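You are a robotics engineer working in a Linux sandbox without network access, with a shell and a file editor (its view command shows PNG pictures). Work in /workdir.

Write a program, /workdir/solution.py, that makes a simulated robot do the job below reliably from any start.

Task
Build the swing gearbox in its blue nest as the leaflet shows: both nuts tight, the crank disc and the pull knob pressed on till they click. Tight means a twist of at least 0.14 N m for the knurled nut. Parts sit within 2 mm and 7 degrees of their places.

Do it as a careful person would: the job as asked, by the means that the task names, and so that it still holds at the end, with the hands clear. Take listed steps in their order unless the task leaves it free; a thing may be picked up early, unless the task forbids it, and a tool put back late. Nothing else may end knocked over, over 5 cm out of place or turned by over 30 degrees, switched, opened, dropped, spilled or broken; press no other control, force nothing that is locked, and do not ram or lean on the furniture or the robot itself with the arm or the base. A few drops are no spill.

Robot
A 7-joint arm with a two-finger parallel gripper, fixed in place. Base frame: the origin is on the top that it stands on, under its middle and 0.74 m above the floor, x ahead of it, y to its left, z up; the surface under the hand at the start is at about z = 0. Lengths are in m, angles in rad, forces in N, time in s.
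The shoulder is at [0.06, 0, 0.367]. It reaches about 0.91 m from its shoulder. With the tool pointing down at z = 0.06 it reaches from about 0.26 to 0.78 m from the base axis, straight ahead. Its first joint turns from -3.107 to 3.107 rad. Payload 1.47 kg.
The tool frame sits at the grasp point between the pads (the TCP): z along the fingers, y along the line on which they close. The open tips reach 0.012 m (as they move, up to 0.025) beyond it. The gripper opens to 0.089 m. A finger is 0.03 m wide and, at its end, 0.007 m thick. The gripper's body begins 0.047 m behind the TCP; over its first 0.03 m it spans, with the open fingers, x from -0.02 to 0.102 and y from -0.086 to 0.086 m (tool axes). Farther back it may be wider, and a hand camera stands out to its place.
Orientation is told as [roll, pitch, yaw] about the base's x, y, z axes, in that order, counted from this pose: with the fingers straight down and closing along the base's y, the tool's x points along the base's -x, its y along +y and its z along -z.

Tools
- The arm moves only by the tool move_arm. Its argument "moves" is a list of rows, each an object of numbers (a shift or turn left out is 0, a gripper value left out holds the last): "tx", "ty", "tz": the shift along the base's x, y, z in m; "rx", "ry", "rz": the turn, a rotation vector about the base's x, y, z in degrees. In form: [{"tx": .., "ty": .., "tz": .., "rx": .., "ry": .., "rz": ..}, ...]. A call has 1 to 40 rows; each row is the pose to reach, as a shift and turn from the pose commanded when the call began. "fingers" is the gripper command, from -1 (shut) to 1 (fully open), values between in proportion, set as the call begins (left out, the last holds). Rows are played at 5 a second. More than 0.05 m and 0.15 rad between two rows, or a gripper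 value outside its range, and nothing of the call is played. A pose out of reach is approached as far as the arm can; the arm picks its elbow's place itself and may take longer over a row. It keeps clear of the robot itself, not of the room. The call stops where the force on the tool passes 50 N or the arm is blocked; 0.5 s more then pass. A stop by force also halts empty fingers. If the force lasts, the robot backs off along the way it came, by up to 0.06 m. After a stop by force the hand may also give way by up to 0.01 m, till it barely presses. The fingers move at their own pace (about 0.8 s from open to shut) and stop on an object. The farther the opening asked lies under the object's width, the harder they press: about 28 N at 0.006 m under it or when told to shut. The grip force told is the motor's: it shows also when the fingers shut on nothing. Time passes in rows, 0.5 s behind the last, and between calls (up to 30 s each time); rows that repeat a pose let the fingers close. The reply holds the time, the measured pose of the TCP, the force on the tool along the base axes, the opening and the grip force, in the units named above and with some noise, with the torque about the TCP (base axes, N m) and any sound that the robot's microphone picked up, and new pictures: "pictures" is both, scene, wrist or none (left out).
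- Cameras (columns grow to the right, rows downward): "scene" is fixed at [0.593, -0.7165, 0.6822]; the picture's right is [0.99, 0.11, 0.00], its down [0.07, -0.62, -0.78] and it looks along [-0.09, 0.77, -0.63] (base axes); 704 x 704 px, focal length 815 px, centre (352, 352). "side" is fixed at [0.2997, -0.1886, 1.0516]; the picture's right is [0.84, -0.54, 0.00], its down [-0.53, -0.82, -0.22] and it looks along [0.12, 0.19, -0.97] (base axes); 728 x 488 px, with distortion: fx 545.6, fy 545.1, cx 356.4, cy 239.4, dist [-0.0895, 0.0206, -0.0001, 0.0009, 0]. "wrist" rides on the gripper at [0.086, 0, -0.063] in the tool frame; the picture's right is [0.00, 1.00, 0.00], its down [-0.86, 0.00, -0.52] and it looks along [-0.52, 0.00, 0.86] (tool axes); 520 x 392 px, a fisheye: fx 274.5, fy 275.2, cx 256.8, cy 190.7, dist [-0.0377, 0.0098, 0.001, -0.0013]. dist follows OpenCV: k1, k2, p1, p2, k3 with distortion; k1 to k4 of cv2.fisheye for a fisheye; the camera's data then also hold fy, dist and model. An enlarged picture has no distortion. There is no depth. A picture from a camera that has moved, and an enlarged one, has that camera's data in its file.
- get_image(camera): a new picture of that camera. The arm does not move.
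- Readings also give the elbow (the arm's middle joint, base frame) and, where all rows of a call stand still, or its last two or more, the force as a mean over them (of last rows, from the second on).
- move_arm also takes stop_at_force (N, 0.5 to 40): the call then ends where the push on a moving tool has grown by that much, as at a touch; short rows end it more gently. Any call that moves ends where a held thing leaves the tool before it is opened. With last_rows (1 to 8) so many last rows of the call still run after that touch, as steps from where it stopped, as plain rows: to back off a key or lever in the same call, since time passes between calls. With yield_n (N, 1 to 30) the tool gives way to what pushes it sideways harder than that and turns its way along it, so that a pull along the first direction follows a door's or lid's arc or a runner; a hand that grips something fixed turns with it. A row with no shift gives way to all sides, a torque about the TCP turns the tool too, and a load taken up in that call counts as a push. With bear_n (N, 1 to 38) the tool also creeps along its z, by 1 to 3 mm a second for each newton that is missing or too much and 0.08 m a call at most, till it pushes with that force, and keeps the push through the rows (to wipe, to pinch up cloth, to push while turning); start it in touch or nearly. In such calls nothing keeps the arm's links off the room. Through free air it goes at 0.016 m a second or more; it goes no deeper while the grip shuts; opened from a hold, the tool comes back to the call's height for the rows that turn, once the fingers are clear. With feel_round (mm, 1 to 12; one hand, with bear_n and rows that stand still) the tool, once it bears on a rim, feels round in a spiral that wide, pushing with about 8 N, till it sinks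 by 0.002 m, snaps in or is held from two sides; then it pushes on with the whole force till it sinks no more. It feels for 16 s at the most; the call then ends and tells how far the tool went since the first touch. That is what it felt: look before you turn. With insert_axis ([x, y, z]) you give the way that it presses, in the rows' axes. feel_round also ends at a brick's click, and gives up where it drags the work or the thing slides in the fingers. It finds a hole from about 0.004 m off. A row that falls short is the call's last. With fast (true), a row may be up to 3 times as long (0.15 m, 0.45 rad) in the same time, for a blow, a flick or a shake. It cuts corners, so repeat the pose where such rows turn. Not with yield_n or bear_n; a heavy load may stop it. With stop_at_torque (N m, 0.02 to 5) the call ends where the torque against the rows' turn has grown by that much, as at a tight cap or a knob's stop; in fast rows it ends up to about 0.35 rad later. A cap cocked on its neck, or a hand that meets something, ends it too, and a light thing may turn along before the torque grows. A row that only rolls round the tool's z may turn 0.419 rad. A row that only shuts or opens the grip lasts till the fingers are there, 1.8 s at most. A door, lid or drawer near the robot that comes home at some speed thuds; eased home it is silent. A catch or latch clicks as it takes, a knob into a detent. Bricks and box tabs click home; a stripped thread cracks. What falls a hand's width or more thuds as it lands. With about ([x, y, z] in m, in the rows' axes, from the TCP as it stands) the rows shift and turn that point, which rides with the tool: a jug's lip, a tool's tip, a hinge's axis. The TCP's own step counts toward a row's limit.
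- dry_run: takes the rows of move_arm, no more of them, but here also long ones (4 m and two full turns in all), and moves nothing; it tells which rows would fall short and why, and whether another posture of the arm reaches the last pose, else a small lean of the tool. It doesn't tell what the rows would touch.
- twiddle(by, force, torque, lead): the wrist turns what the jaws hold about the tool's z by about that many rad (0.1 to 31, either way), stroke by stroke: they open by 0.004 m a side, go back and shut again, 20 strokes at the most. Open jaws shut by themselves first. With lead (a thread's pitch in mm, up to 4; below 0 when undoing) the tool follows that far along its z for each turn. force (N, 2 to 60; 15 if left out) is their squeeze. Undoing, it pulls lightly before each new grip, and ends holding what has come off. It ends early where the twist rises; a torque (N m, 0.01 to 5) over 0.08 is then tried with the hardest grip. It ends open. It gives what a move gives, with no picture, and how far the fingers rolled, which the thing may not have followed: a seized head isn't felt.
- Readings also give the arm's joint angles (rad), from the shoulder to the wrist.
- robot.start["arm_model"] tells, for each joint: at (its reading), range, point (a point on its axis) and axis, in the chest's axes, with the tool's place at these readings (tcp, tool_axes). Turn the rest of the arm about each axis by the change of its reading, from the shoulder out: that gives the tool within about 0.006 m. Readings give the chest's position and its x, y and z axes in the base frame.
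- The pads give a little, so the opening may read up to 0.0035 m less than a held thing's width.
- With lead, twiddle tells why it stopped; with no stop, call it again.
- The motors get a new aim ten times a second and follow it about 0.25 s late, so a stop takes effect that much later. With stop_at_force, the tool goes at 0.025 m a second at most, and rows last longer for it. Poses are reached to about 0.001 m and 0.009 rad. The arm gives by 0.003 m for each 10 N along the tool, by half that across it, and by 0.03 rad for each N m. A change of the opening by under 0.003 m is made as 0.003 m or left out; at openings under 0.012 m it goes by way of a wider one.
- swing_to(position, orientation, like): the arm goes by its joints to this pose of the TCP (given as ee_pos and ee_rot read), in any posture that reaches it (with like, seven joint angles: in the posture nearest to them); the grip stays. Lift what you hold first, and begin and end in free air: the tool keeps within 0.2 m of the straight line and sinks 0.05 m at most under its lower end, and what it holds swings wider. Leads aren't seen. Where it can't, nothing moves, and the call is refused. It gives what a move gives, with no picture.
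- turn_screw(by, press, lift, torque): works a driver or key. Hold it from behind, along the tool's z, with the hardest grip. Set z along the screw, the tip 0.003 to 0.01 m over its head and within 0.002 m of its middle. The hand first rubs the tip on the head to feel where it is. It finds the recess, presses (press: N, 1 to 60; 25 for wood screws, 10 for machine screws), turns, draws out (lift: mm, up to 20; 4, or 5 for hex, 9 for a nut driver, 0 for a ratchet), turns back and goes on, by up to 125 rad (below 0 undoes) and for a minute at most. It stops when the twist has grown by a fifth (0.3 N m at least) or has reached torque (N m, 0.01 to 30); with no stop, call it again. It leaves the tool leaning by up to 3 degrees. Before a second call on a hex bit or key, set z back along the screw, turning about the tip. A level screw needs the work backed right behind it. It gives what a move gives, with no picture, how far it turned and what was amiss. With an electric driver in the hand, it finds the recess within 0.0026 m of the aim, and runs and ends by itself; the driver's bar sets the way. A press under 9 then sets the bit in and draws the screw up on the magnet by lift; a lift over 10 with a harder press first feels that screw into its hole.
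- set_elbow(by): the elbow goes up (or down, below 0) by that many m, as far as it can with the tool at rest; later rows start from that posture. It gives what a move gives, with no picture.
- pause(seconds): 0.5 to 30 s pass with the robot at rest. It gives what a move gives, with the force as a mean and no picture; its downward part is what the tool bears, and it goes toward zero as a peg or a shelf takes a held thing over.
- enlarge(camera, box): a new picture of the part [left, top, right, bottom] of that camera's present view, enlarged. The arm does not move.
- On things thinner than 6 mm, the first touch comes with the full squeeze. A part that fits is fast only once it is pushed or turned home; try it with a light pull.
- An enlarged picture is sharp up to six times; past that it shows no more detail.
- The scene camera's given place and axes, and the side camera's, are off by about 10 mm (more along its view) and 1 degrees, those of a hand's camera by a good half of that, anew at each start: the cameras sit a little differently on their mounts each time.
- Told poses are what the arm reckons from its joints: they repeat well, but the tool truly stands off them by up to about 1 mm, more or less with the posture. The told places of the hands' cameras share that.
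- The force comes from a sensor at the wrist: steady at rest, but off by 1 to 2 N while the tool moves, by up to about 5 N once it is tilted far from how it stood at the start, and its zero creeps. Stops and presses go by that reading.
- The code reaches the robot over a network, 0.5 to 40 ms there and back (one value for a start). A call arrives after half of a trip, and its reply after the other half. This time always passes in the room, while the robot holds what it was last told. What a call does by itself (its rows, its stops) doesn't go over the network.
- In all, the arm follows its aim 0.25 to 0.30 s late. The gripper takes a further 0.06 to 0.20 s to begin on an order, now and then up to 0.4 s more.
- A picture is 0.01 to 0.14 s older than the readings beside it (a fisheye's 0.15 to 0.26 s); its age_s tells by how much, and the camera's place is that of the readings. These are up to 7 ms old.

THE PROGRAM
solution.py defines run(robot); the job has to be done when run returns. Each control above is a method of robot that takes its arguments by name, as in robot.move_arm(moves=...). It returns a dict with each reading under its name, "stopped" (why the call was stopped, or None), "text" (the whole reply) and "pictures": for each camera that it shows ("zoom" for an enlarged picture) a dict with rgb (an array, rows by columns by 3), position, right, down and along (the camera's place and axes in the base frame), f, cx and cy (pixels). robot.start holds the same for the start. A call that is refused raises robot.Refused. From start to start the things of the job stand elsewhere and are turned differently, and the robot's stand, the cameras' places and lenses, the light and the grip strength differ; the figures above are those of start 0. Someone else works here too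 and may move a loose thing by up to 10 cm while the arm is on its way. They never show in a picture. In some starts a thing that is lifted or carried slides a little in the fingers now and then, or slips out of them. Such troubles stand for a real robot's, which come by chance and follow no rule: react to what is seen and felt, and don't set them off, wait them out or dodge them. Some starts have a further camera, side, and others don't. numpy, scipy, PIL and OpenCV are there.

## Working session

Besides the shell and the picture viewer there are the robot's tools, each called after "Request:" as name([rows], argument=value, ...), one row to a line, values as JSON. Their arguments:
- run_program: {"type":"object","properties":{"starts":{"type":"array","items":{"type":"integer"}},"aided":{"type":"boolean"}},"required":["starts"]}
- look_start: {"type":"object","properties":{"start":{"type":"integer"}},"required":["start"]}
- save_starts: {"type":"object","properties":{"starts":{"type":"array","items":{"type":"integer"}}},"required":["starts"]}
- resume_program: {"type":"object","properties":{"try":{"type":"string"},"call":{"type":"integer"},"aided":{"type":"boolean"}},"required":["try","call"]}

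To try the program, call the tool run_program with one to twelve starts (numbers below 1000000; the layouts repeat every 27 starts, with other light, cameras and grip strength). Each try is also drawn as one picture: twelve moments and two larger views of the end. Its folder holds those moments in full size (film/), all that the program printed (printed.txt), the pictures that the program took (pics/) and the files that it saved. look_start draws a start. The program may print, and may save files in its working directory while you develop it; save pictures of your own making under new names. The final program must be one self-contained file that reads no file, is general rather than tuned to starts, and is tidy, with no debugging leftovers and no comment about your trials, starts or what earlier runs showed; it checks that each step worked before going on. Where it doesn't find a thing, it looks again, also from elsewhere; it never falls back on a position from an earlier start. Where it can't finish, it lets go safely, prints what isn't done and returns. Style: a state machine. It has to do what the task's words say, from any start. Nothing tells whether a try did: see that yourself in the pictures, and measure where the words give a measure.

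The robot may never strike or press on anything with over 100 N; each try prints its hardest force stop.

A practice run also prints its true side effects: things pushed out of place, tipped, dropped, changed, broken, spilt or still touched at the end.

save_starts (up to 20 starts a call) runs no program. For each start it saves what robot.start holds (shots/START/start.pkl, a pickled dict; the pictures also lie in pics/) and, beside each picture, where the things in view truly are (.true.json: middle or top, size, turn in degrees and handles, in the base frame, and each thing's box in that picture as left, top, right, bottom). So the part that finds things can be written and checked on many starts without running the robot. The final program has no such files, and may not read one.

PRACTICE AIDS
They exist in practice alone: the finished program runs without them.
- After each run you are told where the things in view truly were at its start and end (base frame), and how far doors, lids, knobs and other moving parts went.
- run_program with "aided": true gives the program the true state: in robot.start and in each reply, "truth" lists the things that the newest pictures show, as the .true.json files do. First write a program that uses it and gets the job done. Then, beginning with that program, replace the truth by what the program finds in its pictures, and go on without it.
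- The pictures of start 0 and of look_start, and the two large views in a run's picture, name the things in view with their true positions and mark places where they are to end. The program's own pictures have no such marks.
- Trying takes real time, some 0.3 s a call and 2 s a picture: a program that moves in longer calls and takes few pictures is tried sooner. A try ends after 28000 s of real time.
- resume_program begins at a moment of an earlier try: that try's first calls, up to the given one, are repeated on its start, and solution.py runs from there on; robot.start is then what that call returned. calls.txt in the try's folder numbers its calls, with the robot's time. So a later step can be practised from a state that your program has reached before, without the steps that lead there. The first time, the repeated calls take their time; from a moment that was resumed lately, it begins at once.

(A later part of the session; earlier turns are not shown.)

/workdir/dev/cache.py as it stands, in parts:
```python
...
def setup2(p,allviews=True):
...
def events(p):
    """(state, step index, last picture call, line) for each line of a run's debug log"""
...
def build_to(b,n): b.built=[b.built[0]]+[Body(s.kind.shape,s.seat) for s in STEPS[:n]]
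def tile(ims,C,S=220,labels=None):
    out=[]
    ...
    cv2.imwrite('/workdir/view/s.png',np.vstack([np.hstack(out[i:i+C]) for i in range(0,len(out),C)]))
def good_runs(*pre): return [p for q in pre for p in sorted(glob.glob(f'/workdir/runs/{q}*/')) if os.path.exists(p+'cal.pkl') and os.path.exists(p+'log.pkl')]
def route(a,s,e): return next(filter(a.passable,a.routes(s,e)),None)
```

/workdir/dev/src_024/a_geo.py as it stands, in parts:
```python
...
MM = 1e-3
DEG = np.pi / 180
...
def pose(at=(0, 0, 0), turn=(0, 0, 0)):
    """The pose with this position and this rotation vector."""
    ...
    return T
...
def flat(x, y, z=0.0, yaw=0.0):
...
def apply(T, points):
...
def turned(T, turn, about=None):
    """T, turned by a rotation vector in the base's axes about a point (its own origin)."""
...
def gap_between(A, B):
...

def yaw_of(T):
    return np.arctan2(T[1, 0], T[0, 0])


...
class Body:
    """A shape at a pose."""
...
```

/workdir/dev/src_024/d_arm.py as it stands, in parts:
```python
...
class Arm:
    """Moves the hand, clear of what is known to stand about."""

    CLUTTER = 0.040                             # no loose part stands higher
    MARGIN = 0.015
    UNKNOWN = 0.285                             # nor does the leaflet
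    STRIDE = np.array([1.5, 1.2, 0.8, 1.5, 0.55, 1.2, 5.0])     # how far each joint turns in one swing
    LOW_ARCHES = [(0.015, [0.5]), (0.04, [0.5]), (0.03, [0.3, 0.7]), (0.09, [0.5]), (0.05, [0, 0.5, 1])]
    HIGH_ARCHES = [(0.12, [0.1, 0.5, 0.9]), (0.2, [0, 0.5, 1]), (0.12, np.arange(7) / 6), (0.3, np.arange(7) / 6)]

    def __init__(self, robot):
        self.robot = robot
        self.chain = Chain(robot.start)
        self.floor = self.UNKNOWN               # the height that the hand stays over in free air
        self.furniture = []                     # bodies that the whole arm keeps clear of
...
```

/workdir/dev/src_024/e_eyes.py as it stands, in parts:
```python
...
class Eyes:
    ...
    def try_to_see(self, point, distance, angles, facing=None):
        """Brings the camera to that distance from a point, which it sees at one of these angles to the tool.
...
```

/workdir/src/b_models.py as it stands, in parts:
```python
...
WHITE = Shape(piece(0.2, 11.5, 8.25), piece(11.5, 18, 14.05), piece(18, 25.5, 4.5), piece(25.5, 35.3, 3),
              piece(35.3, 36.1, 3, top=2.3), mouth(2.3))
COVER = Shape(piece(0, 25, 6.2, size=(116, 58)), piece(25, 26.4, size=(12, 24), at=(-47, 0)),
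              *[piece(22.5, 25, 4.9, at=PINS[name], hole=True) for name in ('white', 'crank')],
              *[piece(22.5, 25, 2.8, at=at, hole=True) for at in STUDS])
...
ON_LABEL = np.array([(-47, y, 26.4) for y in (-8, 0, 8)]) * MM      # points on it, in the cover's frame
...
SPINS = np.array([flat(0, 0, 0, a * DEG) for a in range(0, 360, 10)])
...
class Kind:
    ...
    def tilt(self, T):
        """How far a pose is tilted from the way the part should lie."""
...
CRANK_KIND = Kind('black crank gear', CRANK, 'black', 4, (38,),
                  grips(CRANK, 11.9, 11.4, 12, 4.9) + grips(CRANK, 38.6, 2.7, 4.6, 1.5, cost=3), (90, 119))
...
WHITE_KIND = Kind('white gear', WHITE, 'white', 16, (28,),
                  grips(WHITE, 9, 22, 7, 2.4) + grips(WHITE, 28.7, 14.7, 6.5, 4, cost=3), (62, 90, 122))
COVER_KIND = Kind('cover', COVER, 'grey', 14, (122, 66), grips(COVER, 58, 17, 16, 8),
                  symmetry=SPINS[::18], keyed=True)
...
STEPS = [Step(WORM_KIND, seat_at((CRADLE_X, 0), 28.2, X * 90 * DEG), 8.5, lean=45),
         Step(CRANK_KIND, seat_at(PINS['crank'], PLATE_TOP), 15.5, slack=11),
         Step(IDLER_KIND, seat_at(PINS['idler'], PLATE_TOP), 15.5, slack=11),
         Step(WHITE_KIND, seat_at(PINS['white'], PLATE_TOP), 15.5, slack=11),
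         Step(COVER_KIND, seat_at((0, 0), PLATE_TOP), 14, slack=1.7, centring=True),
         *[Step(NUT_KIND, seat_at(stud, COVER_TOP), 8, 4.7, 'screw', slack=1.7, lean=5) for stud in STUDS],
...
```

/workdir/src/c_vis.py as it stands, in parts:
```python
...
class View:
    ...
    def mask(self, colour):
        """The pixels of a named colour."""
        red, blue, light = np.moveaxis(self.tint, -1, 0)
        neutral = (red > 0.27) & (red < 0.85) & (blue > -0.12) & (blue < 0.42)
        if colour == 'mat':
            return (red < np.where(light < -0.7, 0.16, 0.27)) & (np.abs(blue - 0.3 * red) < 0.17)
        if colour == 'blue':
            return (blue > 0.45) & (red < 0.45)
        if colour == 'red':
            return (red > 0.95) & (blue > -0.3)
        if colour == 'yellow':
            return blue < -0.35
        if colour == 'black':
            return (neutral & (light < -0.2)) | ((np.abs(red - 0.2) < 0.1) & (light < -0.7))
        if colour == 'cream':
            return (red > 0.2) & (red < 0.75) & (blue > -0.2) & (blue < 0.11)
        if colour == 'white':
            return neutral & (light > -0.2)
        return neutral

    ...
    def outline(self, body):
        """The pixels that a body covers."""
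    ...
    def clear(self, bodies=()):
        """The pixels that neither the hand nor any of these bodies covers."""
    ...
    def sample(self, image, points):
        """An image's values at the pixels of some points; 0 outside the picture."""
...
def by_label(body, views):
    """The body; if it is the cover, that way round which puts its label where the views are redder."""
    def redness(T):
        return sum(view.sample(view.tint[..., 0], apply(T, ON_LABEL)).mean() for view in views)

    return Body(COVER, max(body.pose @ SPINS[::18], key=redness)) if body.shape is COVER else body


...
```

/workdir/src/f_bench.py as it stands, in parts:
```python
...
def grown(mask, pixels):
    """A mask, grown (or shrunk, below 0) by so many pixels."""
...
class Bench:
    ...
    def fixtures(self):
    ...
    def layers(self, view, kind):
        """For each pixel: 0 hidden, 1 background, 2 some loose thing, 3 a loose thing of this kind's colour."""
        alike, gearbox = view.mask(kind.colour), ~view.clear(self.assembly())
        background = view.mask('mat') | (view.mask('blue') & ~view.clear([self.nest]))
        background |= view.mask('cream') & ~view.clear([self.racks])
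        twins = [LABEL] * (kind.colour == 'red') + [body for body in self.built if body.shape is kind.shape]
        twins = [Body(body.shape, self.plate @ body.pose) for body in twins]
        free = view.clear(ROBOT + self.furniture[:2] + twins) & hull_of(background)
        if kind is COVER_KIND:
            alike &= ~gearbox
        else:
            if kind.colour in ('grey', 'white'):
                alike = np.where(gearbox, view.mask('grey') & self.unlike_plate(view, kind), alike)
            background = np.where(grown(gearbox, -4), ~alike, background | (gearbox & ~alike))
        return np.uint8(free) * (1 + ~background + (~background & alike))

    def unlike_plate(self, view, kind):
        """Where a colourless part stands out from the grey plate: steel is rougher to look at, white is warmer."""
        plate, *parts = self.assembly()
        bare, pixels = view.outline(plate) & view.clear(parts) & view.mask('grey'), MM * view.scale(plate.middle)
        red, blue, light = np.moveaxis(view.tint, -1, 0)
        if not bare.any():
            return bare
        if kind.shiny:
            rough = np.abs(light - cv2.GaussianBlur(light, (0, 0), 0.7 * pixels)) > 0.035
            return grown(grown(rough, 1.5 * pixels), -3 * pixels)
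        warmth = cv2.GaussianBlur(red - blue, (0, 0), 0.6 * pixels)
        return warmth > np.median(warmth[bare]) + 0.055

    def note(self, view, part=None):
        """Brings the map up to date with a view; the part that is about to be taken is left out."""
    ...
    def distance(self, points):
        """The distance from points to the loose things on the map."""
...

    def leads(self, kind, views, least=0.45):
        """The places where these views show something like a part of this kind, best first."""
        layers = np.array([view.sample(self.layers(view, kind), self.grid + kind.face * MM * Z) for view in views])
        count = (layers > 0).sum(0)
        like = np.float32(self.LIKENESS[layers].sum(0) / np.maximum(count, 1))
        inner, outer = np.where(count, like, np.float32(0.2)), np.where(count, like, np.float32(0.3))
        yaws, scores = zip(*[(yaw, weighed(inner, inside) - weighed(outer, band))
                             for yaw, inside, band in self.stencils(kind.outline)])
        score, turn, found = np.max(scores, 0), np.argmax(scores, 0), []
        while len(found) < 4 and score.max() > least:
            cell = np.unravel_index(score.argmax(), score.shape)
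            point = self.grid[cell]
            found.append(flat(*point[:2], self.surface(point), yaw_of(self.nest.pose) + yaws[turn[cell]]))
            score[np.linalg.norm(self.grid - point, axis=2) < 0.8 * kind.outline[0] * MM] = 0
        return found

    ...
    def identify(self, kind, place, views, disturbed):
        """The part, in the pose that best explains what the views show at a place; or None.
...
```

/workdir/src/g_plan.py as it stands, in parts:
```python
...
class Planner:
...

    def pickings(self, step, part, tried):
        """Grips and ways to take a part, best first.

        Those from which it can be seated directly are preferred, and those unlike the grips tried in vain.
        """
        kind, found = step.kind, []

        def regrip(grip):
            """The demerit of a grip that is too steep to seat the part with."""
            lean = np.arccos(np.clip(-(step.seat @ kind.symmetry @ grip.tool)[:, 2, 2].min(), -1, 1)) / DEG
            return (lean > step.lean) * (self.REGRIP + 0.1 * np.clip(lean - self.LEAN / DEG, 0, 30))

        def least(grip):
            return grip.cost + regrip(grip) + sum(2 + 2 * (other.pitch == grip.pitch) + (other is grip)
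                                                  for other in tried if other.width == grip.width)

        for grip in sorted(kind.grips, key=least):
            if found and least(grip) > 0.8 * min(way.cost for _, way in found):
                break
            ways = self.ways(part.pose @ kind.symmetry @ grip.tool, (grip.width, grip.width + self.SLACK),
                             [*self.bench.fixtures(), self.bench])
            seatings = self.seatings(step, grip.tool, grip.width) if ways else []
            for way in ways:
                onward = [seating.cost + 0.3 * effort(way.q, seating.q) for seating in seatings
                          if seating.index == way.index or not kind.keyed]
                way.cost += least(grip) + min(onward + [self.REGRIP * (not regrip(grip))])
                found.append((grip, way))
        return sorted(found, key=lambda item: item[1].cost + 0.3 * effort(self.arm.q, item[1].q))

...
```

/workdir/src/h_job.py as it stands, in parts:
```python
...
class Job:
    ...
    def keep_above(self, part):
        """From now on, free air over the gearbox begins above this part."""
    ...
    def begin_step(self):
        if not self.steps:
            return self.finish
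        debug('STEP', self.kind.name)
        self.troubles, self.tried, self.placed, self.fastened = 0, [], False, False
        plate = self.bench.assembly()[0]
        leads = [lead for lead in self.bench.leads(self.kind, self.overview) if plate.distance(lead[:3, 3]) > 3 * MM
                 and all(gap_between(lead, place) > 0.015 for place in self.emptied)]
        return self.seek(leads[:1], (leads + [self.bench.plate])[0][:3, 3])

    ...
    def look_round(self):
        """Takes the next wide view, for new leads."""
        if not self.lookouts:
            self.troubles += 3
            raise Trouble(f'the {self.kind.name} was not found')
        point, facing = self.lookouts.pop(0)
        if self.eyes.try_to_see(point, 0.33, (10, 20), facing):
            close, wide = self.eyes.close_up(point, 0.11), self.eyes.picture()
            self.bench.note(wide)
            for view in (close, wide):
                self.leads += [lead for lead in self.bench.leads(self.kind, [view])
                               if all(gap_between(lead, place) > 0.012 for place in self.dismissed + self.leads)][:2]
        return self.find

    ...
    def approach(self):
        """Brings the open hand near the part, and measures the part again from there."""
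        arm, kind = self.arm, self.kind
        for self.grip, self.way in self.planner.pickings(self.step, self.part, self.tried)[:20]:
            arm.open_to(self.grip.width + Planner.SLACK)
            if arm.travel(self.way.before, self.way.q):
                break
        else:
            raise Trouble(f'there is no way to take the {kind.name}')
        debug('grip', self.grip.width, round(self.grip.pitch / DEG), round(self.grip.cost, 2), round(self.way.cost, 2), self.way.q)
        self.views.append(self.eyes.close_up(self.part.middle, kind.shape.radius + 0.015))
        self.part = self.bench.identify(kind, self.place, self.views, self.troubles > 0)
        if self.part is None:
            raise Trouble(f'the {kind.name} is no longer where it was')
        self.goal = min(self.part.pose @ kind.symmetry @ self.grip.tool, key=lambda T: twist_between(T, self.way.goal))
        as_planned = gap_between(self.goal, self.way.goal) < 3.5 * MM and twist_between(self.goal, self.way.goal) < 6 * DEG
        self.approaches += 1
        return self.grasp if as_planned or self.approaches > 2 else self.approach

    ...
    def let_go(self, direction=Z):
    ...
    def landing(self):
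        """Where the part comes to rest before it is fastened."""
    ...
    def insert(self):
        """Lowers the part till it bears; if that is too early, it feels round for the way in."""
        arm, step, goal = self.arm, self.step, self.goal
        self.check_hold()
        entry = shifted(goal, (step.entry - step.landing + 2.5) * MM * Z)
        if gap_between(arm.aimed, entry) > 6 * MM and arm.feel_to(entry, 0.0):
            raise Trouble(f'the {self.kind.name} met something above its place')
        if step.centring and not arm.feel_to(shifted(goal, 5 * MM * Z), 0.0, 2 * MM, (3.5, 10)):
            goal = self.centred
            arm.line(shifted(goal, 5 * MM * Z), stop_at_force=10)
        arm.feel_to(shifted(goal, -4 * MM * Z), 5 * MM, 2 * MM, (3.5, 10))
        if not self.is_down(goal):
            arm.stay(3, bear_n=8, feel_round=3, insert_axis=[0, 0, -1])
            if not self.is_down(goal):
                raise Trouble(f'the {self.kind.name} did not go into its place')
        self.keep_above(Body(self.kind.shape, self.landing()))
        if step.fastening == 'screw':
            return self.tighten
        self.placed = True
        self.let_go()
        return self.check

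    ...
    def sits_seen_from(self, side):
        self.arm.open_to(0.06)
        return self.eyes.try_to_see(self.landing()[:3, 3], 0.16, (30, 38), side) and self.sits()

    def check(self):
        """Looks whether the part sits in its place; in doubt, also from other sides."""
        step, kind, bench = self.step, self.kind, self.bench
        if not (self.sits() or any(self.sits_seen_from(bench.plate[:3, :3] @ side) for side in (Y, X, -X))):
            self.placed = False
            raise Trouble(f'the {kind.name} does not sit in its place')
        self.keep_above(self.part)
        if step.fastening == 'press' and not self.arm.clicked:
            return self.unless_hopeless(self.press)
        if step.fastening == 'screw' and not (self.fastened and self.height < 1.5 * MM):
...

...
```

View /workdir/view/s.png

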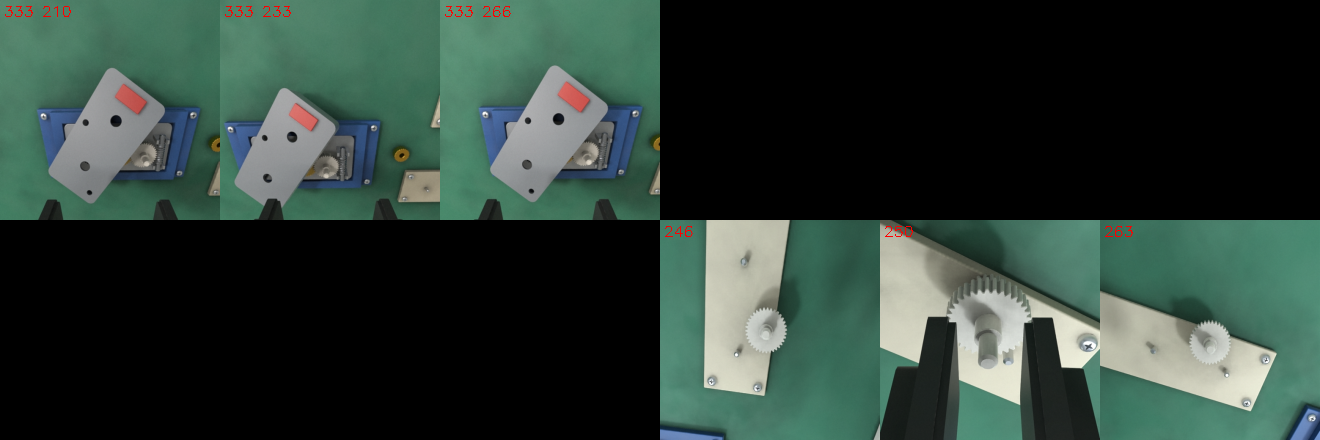

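```bash
cd /workdir && cat > /tmp/t.py <<'E'
from dev.cache import *
import dev.off as O
O.debug=lambda *a:None
ims=[];labs=[]
for p in good_runs('01','02'):
    if int(p.split('start')[-1][:-1])%27 not in (16,18,21): continue
    j,V=setup2(p); build_to(j.bench,3); n=0
    for state,done,call,line in events(p):
        if line.startswith('identify white') and state=='approach' and n<1:
            v=V(call); n+=1; L=j.bench.layers(v,WHITE_KIND); ims+=[v.rgb,L*80]; labs+=[p[-4:],'']
            t=[t for t in v.truth if t['name']=='worm gear'][0]; b=Body(WHITE,flat(*t['centre'][:2],t['centre'][2]-0.018))
            o=v.outline(b); c=v.clear(); g=grown(o,-8)&c; s=v.outline(j.bench.racks)&~grown(o,10)&c
            print(p[-13:],line[19:34],'gear',np.percentile(v.tint[g][:,1],[10,50,90]),np.median(v.tint[g][:,0]).round(2),'strip',np.percentile(v.tint[s][:,1],[10,50,90]),np.median(v.tint[s][:,0]).round(2),'mat',v.mat-j.overview[0].mat)
tile(ims[-12:],6,180,labs[-12:])
p=R('026_start340'); j,V=setup2(p); build_to(j.bench,1)
calls=[(c,l) for s,d,c,l in events(p) if l.startswith('identify black')]
c=calls[3][0]; cs=[i for i in range(c+1) if j.L[i][0]=='enlarge'][-3:]; vs=[V(i) for i in cs]
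part=j.bench.identify(CRANK_KIND,j.bench.leads(CRANK_KIND,vs[:1],0.3)[0],vs,True); j.bench.note(vs[0],part); j.arm.floor=0.04
print(part.middle,CRANK_KIND.tilt(part.pose)/DEG,len(j.planner.pickings(STEPS[1],part,[])))
j.bench.gaps+=1; print([(g.width,round(g.pitch/DEG),round(w.cost)) for g,w in j.planner.pickings(STEPS[1],part,[])[:3]])
E
./py /tmp/t.py
```

```text
Traceback (most recent call last):
  File "/tmp/t.py", line 8, in <module>
    for state,done,call,line in events(p):
                                ~~~~~~^^^
  File "/workdir/dev/cache.py", line 30, in events
    for line in open(p+'debug.txt'):
                ~~~~^^^^^^^^^^^^^^^
FileNotFoundError: [Errno 2] No such file or directory: '/workdir/runs/011_start43/debug.txt'
```

View /workdir/view/s.png

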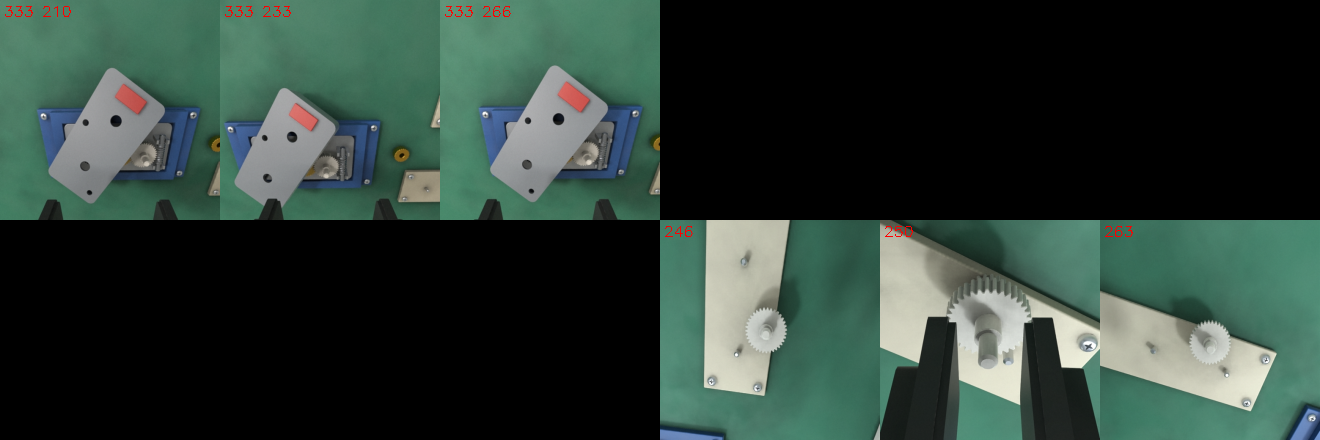

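```bash
cd /workdir && sed -i "s/and os.path.exists(p+'log.pkl')\]/and os.path.exists(p+'log.pkl') and os.path.exists(p+'debug.txt')]/" dev/cache.py && cp /tmp/t.py dev/t_cream.py && ./py -m dev.t_cream
```

```text
023_start126/  [[0.53, 0.78], gear [0.08 0.14 0.15] 0.57 strip [0.06 0.08 0.09] 0.59 mat [-0.03 -0.01 -0.43]
025_start313/  [[0.52, 0.96], gear [0.14 0.16 0.16] 0.57 strip [0.07 0.09 0.1 ] 0.59 mat [-0.02 -0.02 -0.42]
026_start342/  [[0.58, 0.75], gear [0.08 0.14 0.16] 0.54 strip [0.06 0.08 0.1 ] 0.56 mat [ 0.01 -0.   -0.31]
026_start345/  [[0.47, 0.31], gear [0.06 0.11 0.13] 0.45 strip [-0.01  0.06  0.07] 0.47 mat [ 0.1   0.02 -0.14]
[0.35 0.23 0.01] 118.91485810450861 0
[(0.0386, 90, 21), (0.0386, 90, 21)]
```

View /workdir/view/s.png

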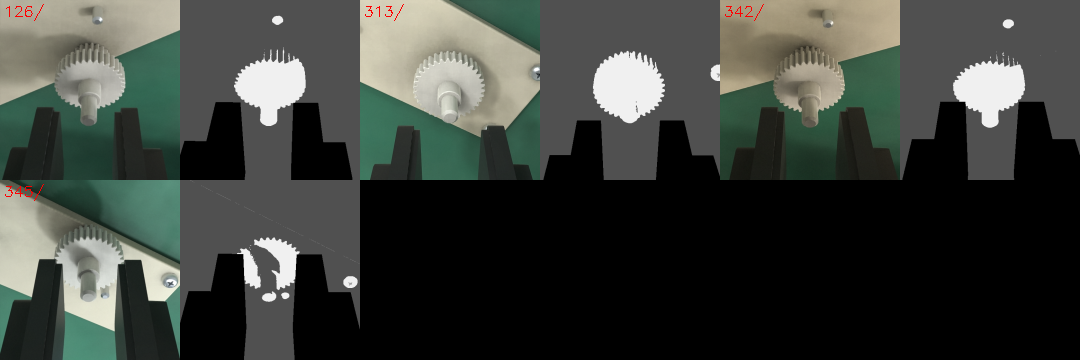

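```bash
cd /workdir && cat > /tmp/e.py <<'E'
import sys
sys.path.insert(0,'dev'); from sub import sub
sub('c_vis.py',[
("(blue > -0.2) & (blue < 0.11)","(blue > -0.2) & (blue < 0.12)"),
('''that way round which puts its label where the views are redder."""
    def redness(T):
        return sum(view.sample(view.tint[..., 0], apply(T, ON_LABEL)).mean() for view in views)

    return Body(COVER, max(body.pose @ SPINS[::18], key=redness)) if body.shape is COVER else body
''','''with its top up and its label at the end where the views are redder."""
    def redness(T):
        return sum(view.sample(view.tint[..., 0], apply(T, ON_LABEL)).mean() for view in views)

    top_up = turned(body.pose, body.pose[:3, 0] * np.pi * (body.pose[2, 2] < 0), body.middle)
    return Body(COVER, max(top_up @ SPINS[::18], key=redness)) if body.shape is COVER else body
''')])
sub('f_bench.py',[
("""        background = view.mask('mat') | (view.mask('blue') & ~view.clear([self.nest]))
        background |= view.mask('cream') & ~view.clear([self.racks])
""","""        background = view.mask('mat') | (view.mask('blue') & ~view.clear([self.nest])) | self.bare_racks(view)
"""),
("    def unlike_plate(",'''    def bare_racks(self, view):
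        """The pixels of the cream racks, less those of a white or grey part on them, which is a little bluer."""
        blue, cream = view.tint[..., 1], view.mask('cream') & view.clear() & ~view.clear([self.racks])
        return cream & (blue < max(0.085, np.percentile(blue[cream], 70) + 0.025)) if cream.any() else cream

    def unlike_plate('''),
("def leads(self, kind, views, least=0.45):","def leads(self, kind, views, least):"),
('''"""The places where these views show something like a part of this kind, best first."""''','''"""The places where these views show something at least so like a part of this kind, best first."""'''),
])
sub('g_plan.py',[
("def pickings(self, step, part, tried):","def pickings(self, step, part, tried, loose):"),
('"""Grips and ways to take a part, best first.','"""Grips and ways to take a part, clear of the fixtures and of these loose things, best first.'),
("""                             [*self.bench.fixtures(), self.bench])
            seatings""","""                             self.bench.fixtures() + loose)
            seatings"""),
])
sub('h_job.py',[
("""        leads = [lead for lead in self.bench.leads(self.kind, self.overview) if plate.distance(lead[:3, 3]) > 3 * MM
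                 and all(gap_between(lead, place) > 0.015 for place in self.emptied)]
""","""        leads = [lead for lead in self.bench.leads(self.kind, self.overview, 0.45)
                 if plate.distance(lead[:3, 3]) > 3 * MM and apart(lead, self.emptied)]
"""),
('''"""Takes the next wide view, for new leads."""''','''"""Takes the next wide view, for new leads; the more has gone wrong, the fainter they may be."""'''),
("""                self.leads += [lead for lead in self.bench.leads(self.kind, [view])
                               if all(gap_between(lead, place) > 0.012 for place in self.dismissed + self.leads)][:2]
""","""                leads = self.bench.leads(self.kind, [view], 0.45 if self.troubles < 4 else 0.3)
                self.leads += [lead for lead in leads if apart(lead, self.dismissed + self.leads)][:2]
"""),
("""        for self.grip, self.way in self.planner.pickings(self.step, self.part, self.tried)[:20]:
""","""        pickings = (self.planner.pickings(self.step, self.part, self.tried, [self.bench])
                    or self.planner.pickings(self.step, self.part, self.tried, []))
        for self.grip, self.way in pickings[:20]:
"""),
("self.eyes.try_to_see(self.landing()[:3, 3], 0.16, (30, 38), side)","self.eyes.try_to_see(self.landing()[:3, 3], 0.12 + self.arm.floor, (30, 38), side)"),
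("""        self.let_go()
        return self.check if self.placed else""","""        arm.floor = Arm.HEAP
        self.let_go()
        return self.check if self.placed else"""),
("""        self.keep_above(self.part)
""","""        self.arm.floor = Arm.CLUTTER
        self.keep_above(self.part)
"""),
])
sub('d_arm.py',[("""    CLUTTER = 0.040                             # no loose part stands higher
    MARGIN = 0.015
    UNKNOWN = 0.285                             # nor does the leaflet
""","""    CLUTTER = 0.040                             # no loose part on the bench stands higher,
    HEAP = 0.085                                # nor one that has fallen on the gearbox,
    UNKNOWN = 0.285                             # nor the leaflet
    MARGIN = 0.015
""")])
sub('a_geo.py',[("def yaw_of(T):",'''def apart(T, others):
    """Whether a place is none of these others."""
    return all(gap_between(T, other) > 14 * MM for other in others)


def yaw_of(T):''')])
E
python3 /tmp/e.py; sed -i 's/part,\[\])/part,[],[j.bench])/g' dev/t_cream.py; grep -n "pickings\|\.leads(" dev/t_pick.py dev/t_heap.py dev/t_reg.py | cut -c1-200; cat > dev/t_cov.py <<'E'
from dev.cache import *
import dev.off as O
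O.debug=lambda *a:None
for r in ('333','345','350'):
    p=R('026_start'+r); j,V=setup2(p); b=j.bench; build_to(b,4); on=False; looks=[]; extra=[]
    for state,done,call,line in events(p):
        if line.startswith('DROP cover'): on=True
        if on and re.match(r'#\d+ (enlarge|get_im)',line):
            (looks if state=='look_round' else extra if state=='extra' or (r=='333' and state=='find') else []).append(call)
    print(r,[[len([l for l in b.leads(COVER_KIND,[V(c)],t) if gap_between(l,b.plate)<0.07]) for t in (0.45,0.3)] for c in looks[:4]])
    vs=[V(c) for c in extra[:3]]; t=[t for t in vs[0].truth if 'cover' in t['name']][0]
    for pl in b.leads(COVER_KIND,vs[:1],0.3)[:1]:
        part=b.identify(COVER_KIND,pl,vs,True); print('  ',t['centre'],t['tilt'],t['yaw'],part and (np.round(part.middle,3).tolist(),round(COVER_KIND.tilt(part.pose)/DEG),round(yaw_of(part.pose)/DEG)))
O.debug=print
p=R('026_start345'); j,V=setup2(p); b=j.bench; build_to(b,3); vs=[V(246),V(250)]
b.identify(WHITE_KIND,b.leads(WHITE_KIND,vs[:1],0.3)[0],vs,False)
E
./py -m dev.t_cov
```

```text
dev/t_pick.py:28:            t=time.process_time(); P=j.planner.pickings(st,part,[]); t=time.process_time()-t
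dev/t_heap.py:17:    leads=[b.leads(k,[v],0.3) for v in vs]; txt=f"{p[-12:]} {k.name} leads {[[int(np.linalg.norm((l[:3,3]-t['centre'])[:2])/MM) for l in ls] for ls in leads]}"
dev/t_heap.py:24:            b.note(vs[0],body); t0=time.process_time(); P=j.planner.pickings(STEPS[n],body,[])
dev/t_reg.py:19:                views=[(call,V(call))]; leads=b.leads(k,[views[0][1]],0.3)
333 [[0, 1], [0, 1], [0, 1], [0, 1]]
   [0.271, -0.355, 0.038] 17 -34.0 ([0.269, -0.355, 0.038], 16, -34)
345 [[0, 1], [0, 1], [0, 1], [0, 1]]
   [0.454, -0.087, 0.04] 21 -20.0 ([0.453, -0.087, 0.04], 21, -20)
350 [[0, 1], [0, 1], [0, 1], [0, 1]]
   [0.524, 0.136, 0.04] 16 -133.0 None
identify white gear [[0.47, 0.41], [0.22, 0.28], [0.2, 0.23]] 58 0.47 0.41 [0.38 0.11 0.02] 0
```

```bash
cd /workdir && ls && wc -l src/*.py && cat build.sh && ls dev | head -80
```

```text
build.sh
dev
mont.py
pics
py
runs
shots
solution.py
src
start0
view
   213 src/a_geo.py
   215 src/b_models.py
   297 src/c_vis.py
   293 src/d_arm.py
    93 src/e_eyes.py
   242 src/f_bench.py
   135 src/g_plan.py
   469 src/h_job.py
  1957 total
#!/bin/sh
cd /workdir
if [ -n "$1" ]; then cat src/[a-z]_*.py dev/wrap.py dev/$1.py > solution.py
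else cat src/[a-z]_*.py | grep -v '^ *debug(' > solution.py; fi
python -c "import ast;ast.parse(open('solution.py').read())" && wc -l solution.py
ba0.py
base.py
cache.py
colstat.py
ctx.sh
delta007.npy
dims.py
e1.py
e2.py
e3.py
e4.py
fall.pkl
feas.py
good_024.py.txt
layouts.py
lg.py
off.py
pin.pkl
pr.sh
r1.py
r2.py
r3.py
r4.py
r5.py
r6.py
r7.py
r8.py
r9.py
shots.py
src_024
sub.py
t_302.py
t_blk.py
t_cal.py
t_check.py
t_chk2.py
t_cov.py
t_cream.py
t_dims.py
t_dims2.py
t_dims3.py
t_f.py
t_f2.py
t_fall.py
t_first.py
t_first2.py
t_heap.py
t_id.py
t_id2.py
t_id3.py
t_ik.py
t_l2.py
t_last.py
t_leads.py
t_leaf.py
t_nest.py
t_ov.py
t_ov2.py
t_pick.py
t_pin.py
t_pin2.py
t_pin3.py
t_pin4.py
t_plan.py
t_q.py
t_r.py
t_rack.py
t_rad.py
t_reach.py
t_ref.py
t_ref2.py
t_ref3.py
t_reg.py
t_route.py
t_sd.py
t_show.py
t_small.py
t_small2.py
t_strip.py
t_sv.py
```

```bash
cd /workdir && cat src/f_bench.py
```

```text
# ---------------------------------------------------------------- the bench

def hull_of(mask):
    """The convex hull of a mask's larger patches."""
    points = cv2.findNonZero(cv2.erode(np.uint8(mask), np.ones((5, 5))))
    hull = np.zeros(mask.shape, np.uint8)
    return (hull if points is None else cv2.fillConvexPoly(hull, cv2.convexHull(points), 1)) > 0


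def grown(mask, pixels):
    """A mask, grown (or shrunk, below 0) by so many pixels."""
    if pixels < 0:
        return ~grown(~mask, -pixels)
    return cv2.distanceTransform(np.uint8(~mask), cv2.DIST_L2, 3) <= pixels


def weighed(image, stencil):
    return cv2.filter2D(image, -1, stencil, borderType=cv2.BORDER_REPLICATE)


def likeness_of(body, view, image):
    """How well a part's outline is filled with what resembles it in the image, and set off from what is round it."""
    outline, pixels = view.outline(body), MM * view.scale(body.middle)
    inside, band = grown(outline, -0.5 * pixels), grown(outline, 3.5 * pixels) & ~grown(outline, pixels)
    unlabelled = body.shape is COVER and view.sample(view.clear() & ~view.mask('red'), apply(body.pose, ON_LABEL)).all()
    return image[inside].mean() - image[band].mean() if inside.any() and band.any() and not unlabelled else 0.0


def tumbled(guesses, views, images):
    """A part near the best of the guesses, any way up, so that its outline covers what resembles it in the images."""
    gains = [(image - 0.4) / view.scale(guesses[0].middle) ** 2 for view, image in zip(views, images)]
    random = np.random.default_rng(0)

    def merit(trial):
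        return sum(gain[view.outline(trial)].sum() for view, gain in zip(views, gains))

    def jolted(trial, shift, turn):
        T = turned(trial.pose, random.normal(0, turn, 3), trial.points.mean(0))
        return Body(trial.shape, shifted(T, random.normal(0, shift, 3)))

    def improved(best, shift, turn):
        most = merit(best)
        for share in np.geomspace(1, 0.1, 150):
            trial = jolted(best, share * shift, share * turn)
            best, most = max((best, most), (trial, merit(trial)), key=lambda item: item[1])
        return best

    body = improved(max(guesses, key=merit), 8 * MM, 0)
    starts = [body] * 3 + sorted((jolted(body, 0, 1.5) for _ in range(200)), key=merit)[-8:]
    return sorted((improved(start, 4 * MM, 15 * DEG) for start in starts), key=merit)[-5:]


class Bench:
    """The nest and the racks, what has been built so far, and a map of the loose things round them."""

    CELL = 2 * MM
    CORNER = np.array([-0.6, -0.5])
    LIKENESS = np.float32([0, 0, 0.45, 1])      # of the four layers to the part that is sought

    def __init__(self, nest, plate, furniture):
        self.nest, self.racks, self.furniture = Body(NEST, nest), Body(RACKS, nest), furniture
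        self.plate = plate
        self.built = [Body(PLATE, pose())]      # in the plate's frame
        xs, ys = np.meshgrid(*[np.arange(low, -low, self.CELL) for low in self.CORNER])
        self.grid = apply(nest, np.dstack([xs, ys, 0 * xs]))
        self.taken = np.ones(xs.shape, bool)    # cells that have not been seen to be free
        self.gaps = np.zeros(xs.shape)

    def assembly(self, plate=None):
        return [Body(body.shape, (self.plate if plate is None else plate) @ body.pose) for body in self.built]

    def fixtures(self):
        return [self.nest, self.racks, *self.assembly()]

    def surface(self, points):
        """The height of what a part would rest on under these points; thin pins do not count."""
        heights = np.arange(0.5, 40) * MM
        columns = (np.asarray(points) * [1, 1, 0])[..., None, None, :] + np.outer(heights, Z)
        columns = columns + np.array([X, -X, Y, -Y])[:, None] * 2.6 * MM
        solid = np.any([body.distance(columns) < 0 for body in self.fixtures()], 0)
        return np.where(solid, heights + 0.5 * MM, 0).max(-1).min(-1)

    def settled(self, body):
        """The body as it would come to rest from there, tipping over any edge under it."""
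        points = body.points[::3]
        arms = points - body.middle
        best = linprog([1, 0, 0], -np.c_[np.ones(len(arms)), arms[:, 1], -arms[:, 0]],
                       points[:, 2] - self.surface(points), bounds=[(None, None), (-0.45, 0.45), (-0.45, 0.45)]).x
        return Body(body.shape, shifted(turned(body.pose, np.r_[best[1:], 0], body.middle), best[0] * Z))

    def sunk(self, body):
        """How deep a body reaches into what is under it; below 0 if it floats."""
        points = body.points[::3]
        return np.max(self.surface(points) - points[:, 2])

    def rested(self, body, view):
        """The body, moved along the line of sight till it just touches what is under it."""
        sight, lack = body.middle - view.eye[:3, 3], self.sunk(body)
        return Body(body.shape, shifted(body.pose, sight / sight[2] * lack)) if abs(lack) < 8 * MM else body

    def layers(self, view, kind):
        """For each pixel: 0 hidden, 1 background, 2 some loose thing, 3 a loose thing of this kind's colour."""
        alike, gearbox = view.mask(kind.colour), ~view.clear(self.assembly())
        background = view.mask('mat') | (view.mask('blue') & ~view.clear([self.nest])) | self.bare_racks(view)
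        twins = [LABEL] * (kind.colour == 'red') + [body for body in self.built if body.shape is kind.shape]
        twins = [Body(body.shape, self.plate @ body.pose) for body in twins]
        free = view.clear(ROBOT + self.furniture[:2] + twins) & hull_of(background)
        if kind is COVER_KIND:
            alike &= ~gearbox
        else:
            if kind.colour in ('grey', 'white'):
                alike = np.where(gearbox, view.mask('grey') & self.unlike_plate(view, kind), alike)
            background = np.where(grown(gearbox, -4), ~alike, background | (gearbox & ~alike))
        return np.uint8(free) * (1 + ~background + (~background & alike))

    def bare_racks(self, view):
        """The pixels of the cream racks, less those of a white or grey part on them, which is a little bluer."""
        blue, cream = view.tint[..., 1], view.mask('cream') & view.clear() & ~view.clear([self.racks])
        return cream & (blue < max(0.085, np.percentile(blue[cream], 70) + 0.025)) if cream.any() else cream

    def unlike_plate(self, view, kind):
        """Where a colourless part stands out from the grey plate: steel is rougher to look at, white is warmer."""
        plate, *parts = self.assembly()
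        bare, pixels = view.outline(plate) & view.clear(parts) & view.mask('grey'), MM * view.scale(plate.middle)
        red, blue, light = np.moveaxis(view.tint, -1, 0)
        if not bare.any():
            return bare
        if kind.shiny:
            rough = np.abs(light - cv2.GaussianBlur(light, (0, 0), 0.7 * pixels)) > 0.035
            return grown(grown(rough, 1.5 * pixels), -3 * pixels)
        warmth = cv2.GaussianBlur(red - blue, (0, 0), 0.6 * pixels)
        return warmth > np.median(warmth[bare]) + 0.055

    def note(self, view, part=None):
        """Brings the map up to date with a view; the part that is about to be taken is left out."""
        layers = self.layers(view, COVER_KIND)
        known = ~view.clear(self.fixtures())
        if part is not None:
            known |= grown(view.outline(part), 3 * MM * view.scale(part.middle))
        layers[known & view.clear()] = 1
        seen = view.sample(layers, self.grid + 3 * MM * Z)
        loose = cv2.morphologyEx(np.uint8(seen > 1), cv2.MORPH_OPEN, np.ones((3, 3)))
        self.taken = np.where(seen > 0, loose > 0, self.taken)
        self.gaps = (cv2.distanceTransform(np.uint8(~self.taken), cv2.DIST_L2, 5) - 0.5) * self.CELL

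    def distance(self, points):
        """The distance from points to the loose things on the map."""
        cells = np.rint((apply(inverse(self.nest.pose), points)[..., :2] - self.CORNER) / self.CELL).astype(int)
        column, row = np.moveaxis(np.clip(cells, 0, np.array(self.gaps.shape[::-1]) - 1), -1, 0)
        return np.maximum(self.gaps[row, column], points[..., 2] - Arm.CLUTTER + 3 * MM)

    def stencils(self, outline):
        """For each turn of an outline on the grid: the turn, its inside and a band round it."""
        half = int(np.linalg.norm(outline) * MM / 2 / self.CELL) + 6
        u, v = np.meshgrid(*[np.arange(-half, half + 1) * self.CELL / MM] * 2)
        for yaw in np.arange(0, np.pi, 10 * DEG if len(outline) > 1 else np.pi):
            a, b = u * np.cos(yaw) + v * np.sin(yaw), v * np.cos(yaw) - u * np.sin(yaw)
            out = np.hypot(a, b) - outline[0] / 2
            if len(outline) > 1:
                out = np.maximum(np.abs(a) - outline[0] / 2, np.abs(b) - outline[1] / 2)
            yield yaw, *[np.float32(mask / mask.sum()) for mask in (out < -0.5, (out > 2.5) & (out < 9))]

    def leads(self, kind, views, least):
        """The places where these views show something at least so like a part of this kind, best first."""
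        layers = np.array([view.sample(self.layers(view, kind), self.grid + kind.face * MM * Z) for view in views])
        count = (layers > 0).sum(0)
        like = np.float32(self.LIKENESS[layers].sum(0) / np.maximum(count, 1))
        inner, outer = np.where(count, like, np.float32(0.2)), np.where(count, like, np.float32(0.3))
        yaws, scores = zip(*[(yaw, weighed(inner, inside) - weighed(outer, band))
                             for yaw, inside, band in self.stencils(kind.outline)])
        score, turn, found = np.max(scores, 0), np.argmax(scores, 0), []
        while len(found) < 4 and score.max() > least:
            cell = np.unravel_index(score.argmax(), score.shape)
            point = self.grid[cell]
            found.append(flat(*point[:2], self.surface(point), yaw_of(self.nest.pose) + yaws[turn[cell]]))
            score[np.linalg.norm(self.grid - point, axis=2) < 0.8 * kind.outline[0] * MM] = 0
        return found

    def resemblance(self, view, kind):
        """How much each pixel looks like a part of this kind, from 0 to 1."""
        layers = self.layers(view, kind)
        return np.where(layers, self.LIKENESS[layers], 0.5)

    def identify(self, kind, place, views, disturbed):
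        """The part, in the pose that best explains what the views show at a place; or None.

        Unless it has been disturbed, or fits badly, it is taken to be the right way up.
        """
        def tried(body, shift, rise, tilt, handicap):
            yaw = 5 * DEG if kind.keyed or angle_between(body.pose[:3, 2], Z) > 20 * DEG else 0
            body, support = fit_body(by_label(body, views), pictures, np.array([shift, shift, rise]) * MM,
                                     (tilt * DEG, tilt * DEG, yaw), self.fixtures())
            likeness = min(likeness_of(body, view, image) for view, image in zip(views, images))
            handicap += 0.025 * len(views) * np.clip(self.sunk(body) / MM - 1.2, 0, 6)
            return support + likeness - handicap, support, likeness, body

        def in_sight(spot, tilt):
            """The part at rest as on that spot, but moved level into the first view's line of sight of the place."""
            body = kind.lying(spot, tilt)
            bulk, seen = body.points.mean(0), views[0].project(np.r_[place[:2, 3], kind.face * MM])
            return Body(body.shape, shifted(body.pose, views[0].ground(seen, bulk[2]) - bulk))

        images = [self.resemblance(view, kind) for view in views]
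        pictures = [view.silhouette(image == 1) if kind.shiny else view for view, image in zip(views, images)]
        trials = [tried(kind.lying(place), 2.5, 0.7, 0.2, 0)]
        settled = self.settled(trials[0][-1])
        if kind.tilt(settled.pose) > 2 * DEG or gap_between(settled.pose, trials[0][-1].pose) > 2.5 * MM:
            trials.append(tried(settled, 1.5, 1.5, 3, 0))
        if disturbed or max(trial[0] for trial in trials) < 1.2:
            trials += [tried(in_sight(place @ spin, tilt), 3, 1, 2, 0.02 if disturbed else 0.1)
                       for tilt in kind.falls for spin in SPINS[::36 if tilt == 180 else 2]]
        loose = [trial[-1] for trial in sorted(trials, key=lambda trial: -trial[0])[:3]]
        if disturbed and len(views) > 2:
            loose += tumbled([in_sight(flat(0, 0, z * MM, yaw_of(place)), 0) for z in range(0, 50, 5)], views, images)
        trials += [tried(body, 2.5, 3, 7, 0.26 / len(views)) for body in loose]
        _, support, likeness, body = max(trials, key=lambda trial: trial[0])
        debug('identify', kind.name, [np.round(t[1:3], 2).tolist() for t in trials[:3]], len(trials), round(support, 2), round(likeness, 2), body.middle, round(kind.tilt(body.pose) / DEG))
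        if support + likeness < 0.9 + 0.15 * kind.shiny or support + 3 * likeness < 1.8:
            return None
        body = by_pin(by_label(body, views), views[-1])
        if len(views) == 1:
            return self.rested(body, views[0])
        return Body(body.shape, shifted(body.pose, Z * max(0.0, -body.points[:, 2].min())))

    def sight(self, view, blockers=()):
        """The poses of the plate and the nest as this view has them; notes how the plate now lies in the nest."""
        def moved(x):
            return shifted(turned(pose(), x[3:6], self.nest.middle), x[:3]), self.plate @ flat(x[6], x[7], 0, x[8])

        def scene(x):
            drift, plate = moved(x)
            return [(view, view.eye, Body(b.shape, drift @ b.pose)) for b in (self.nest, *self.assembly(plate))]

        spread = np.r_[[MM] * 3, [0.15 * DEG] * 3, 0.7 * MM, 0.7 * MM, 0.5 * DEG]
        x, support = fit(scene, spread, [*blockers, self.nest, *self.assembly()])
        debug('sight', round(support, 2), np.round(x / np.r_[[MM] * 3, [DEG] * 3, MM, MM, DEG], 2))
        if support < 0.25:
            raise Trouble('the nest was not seen well')
        drift, self.plate = moved(x)
        return drift @ self.plate, drift @ self.nest.pose
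```

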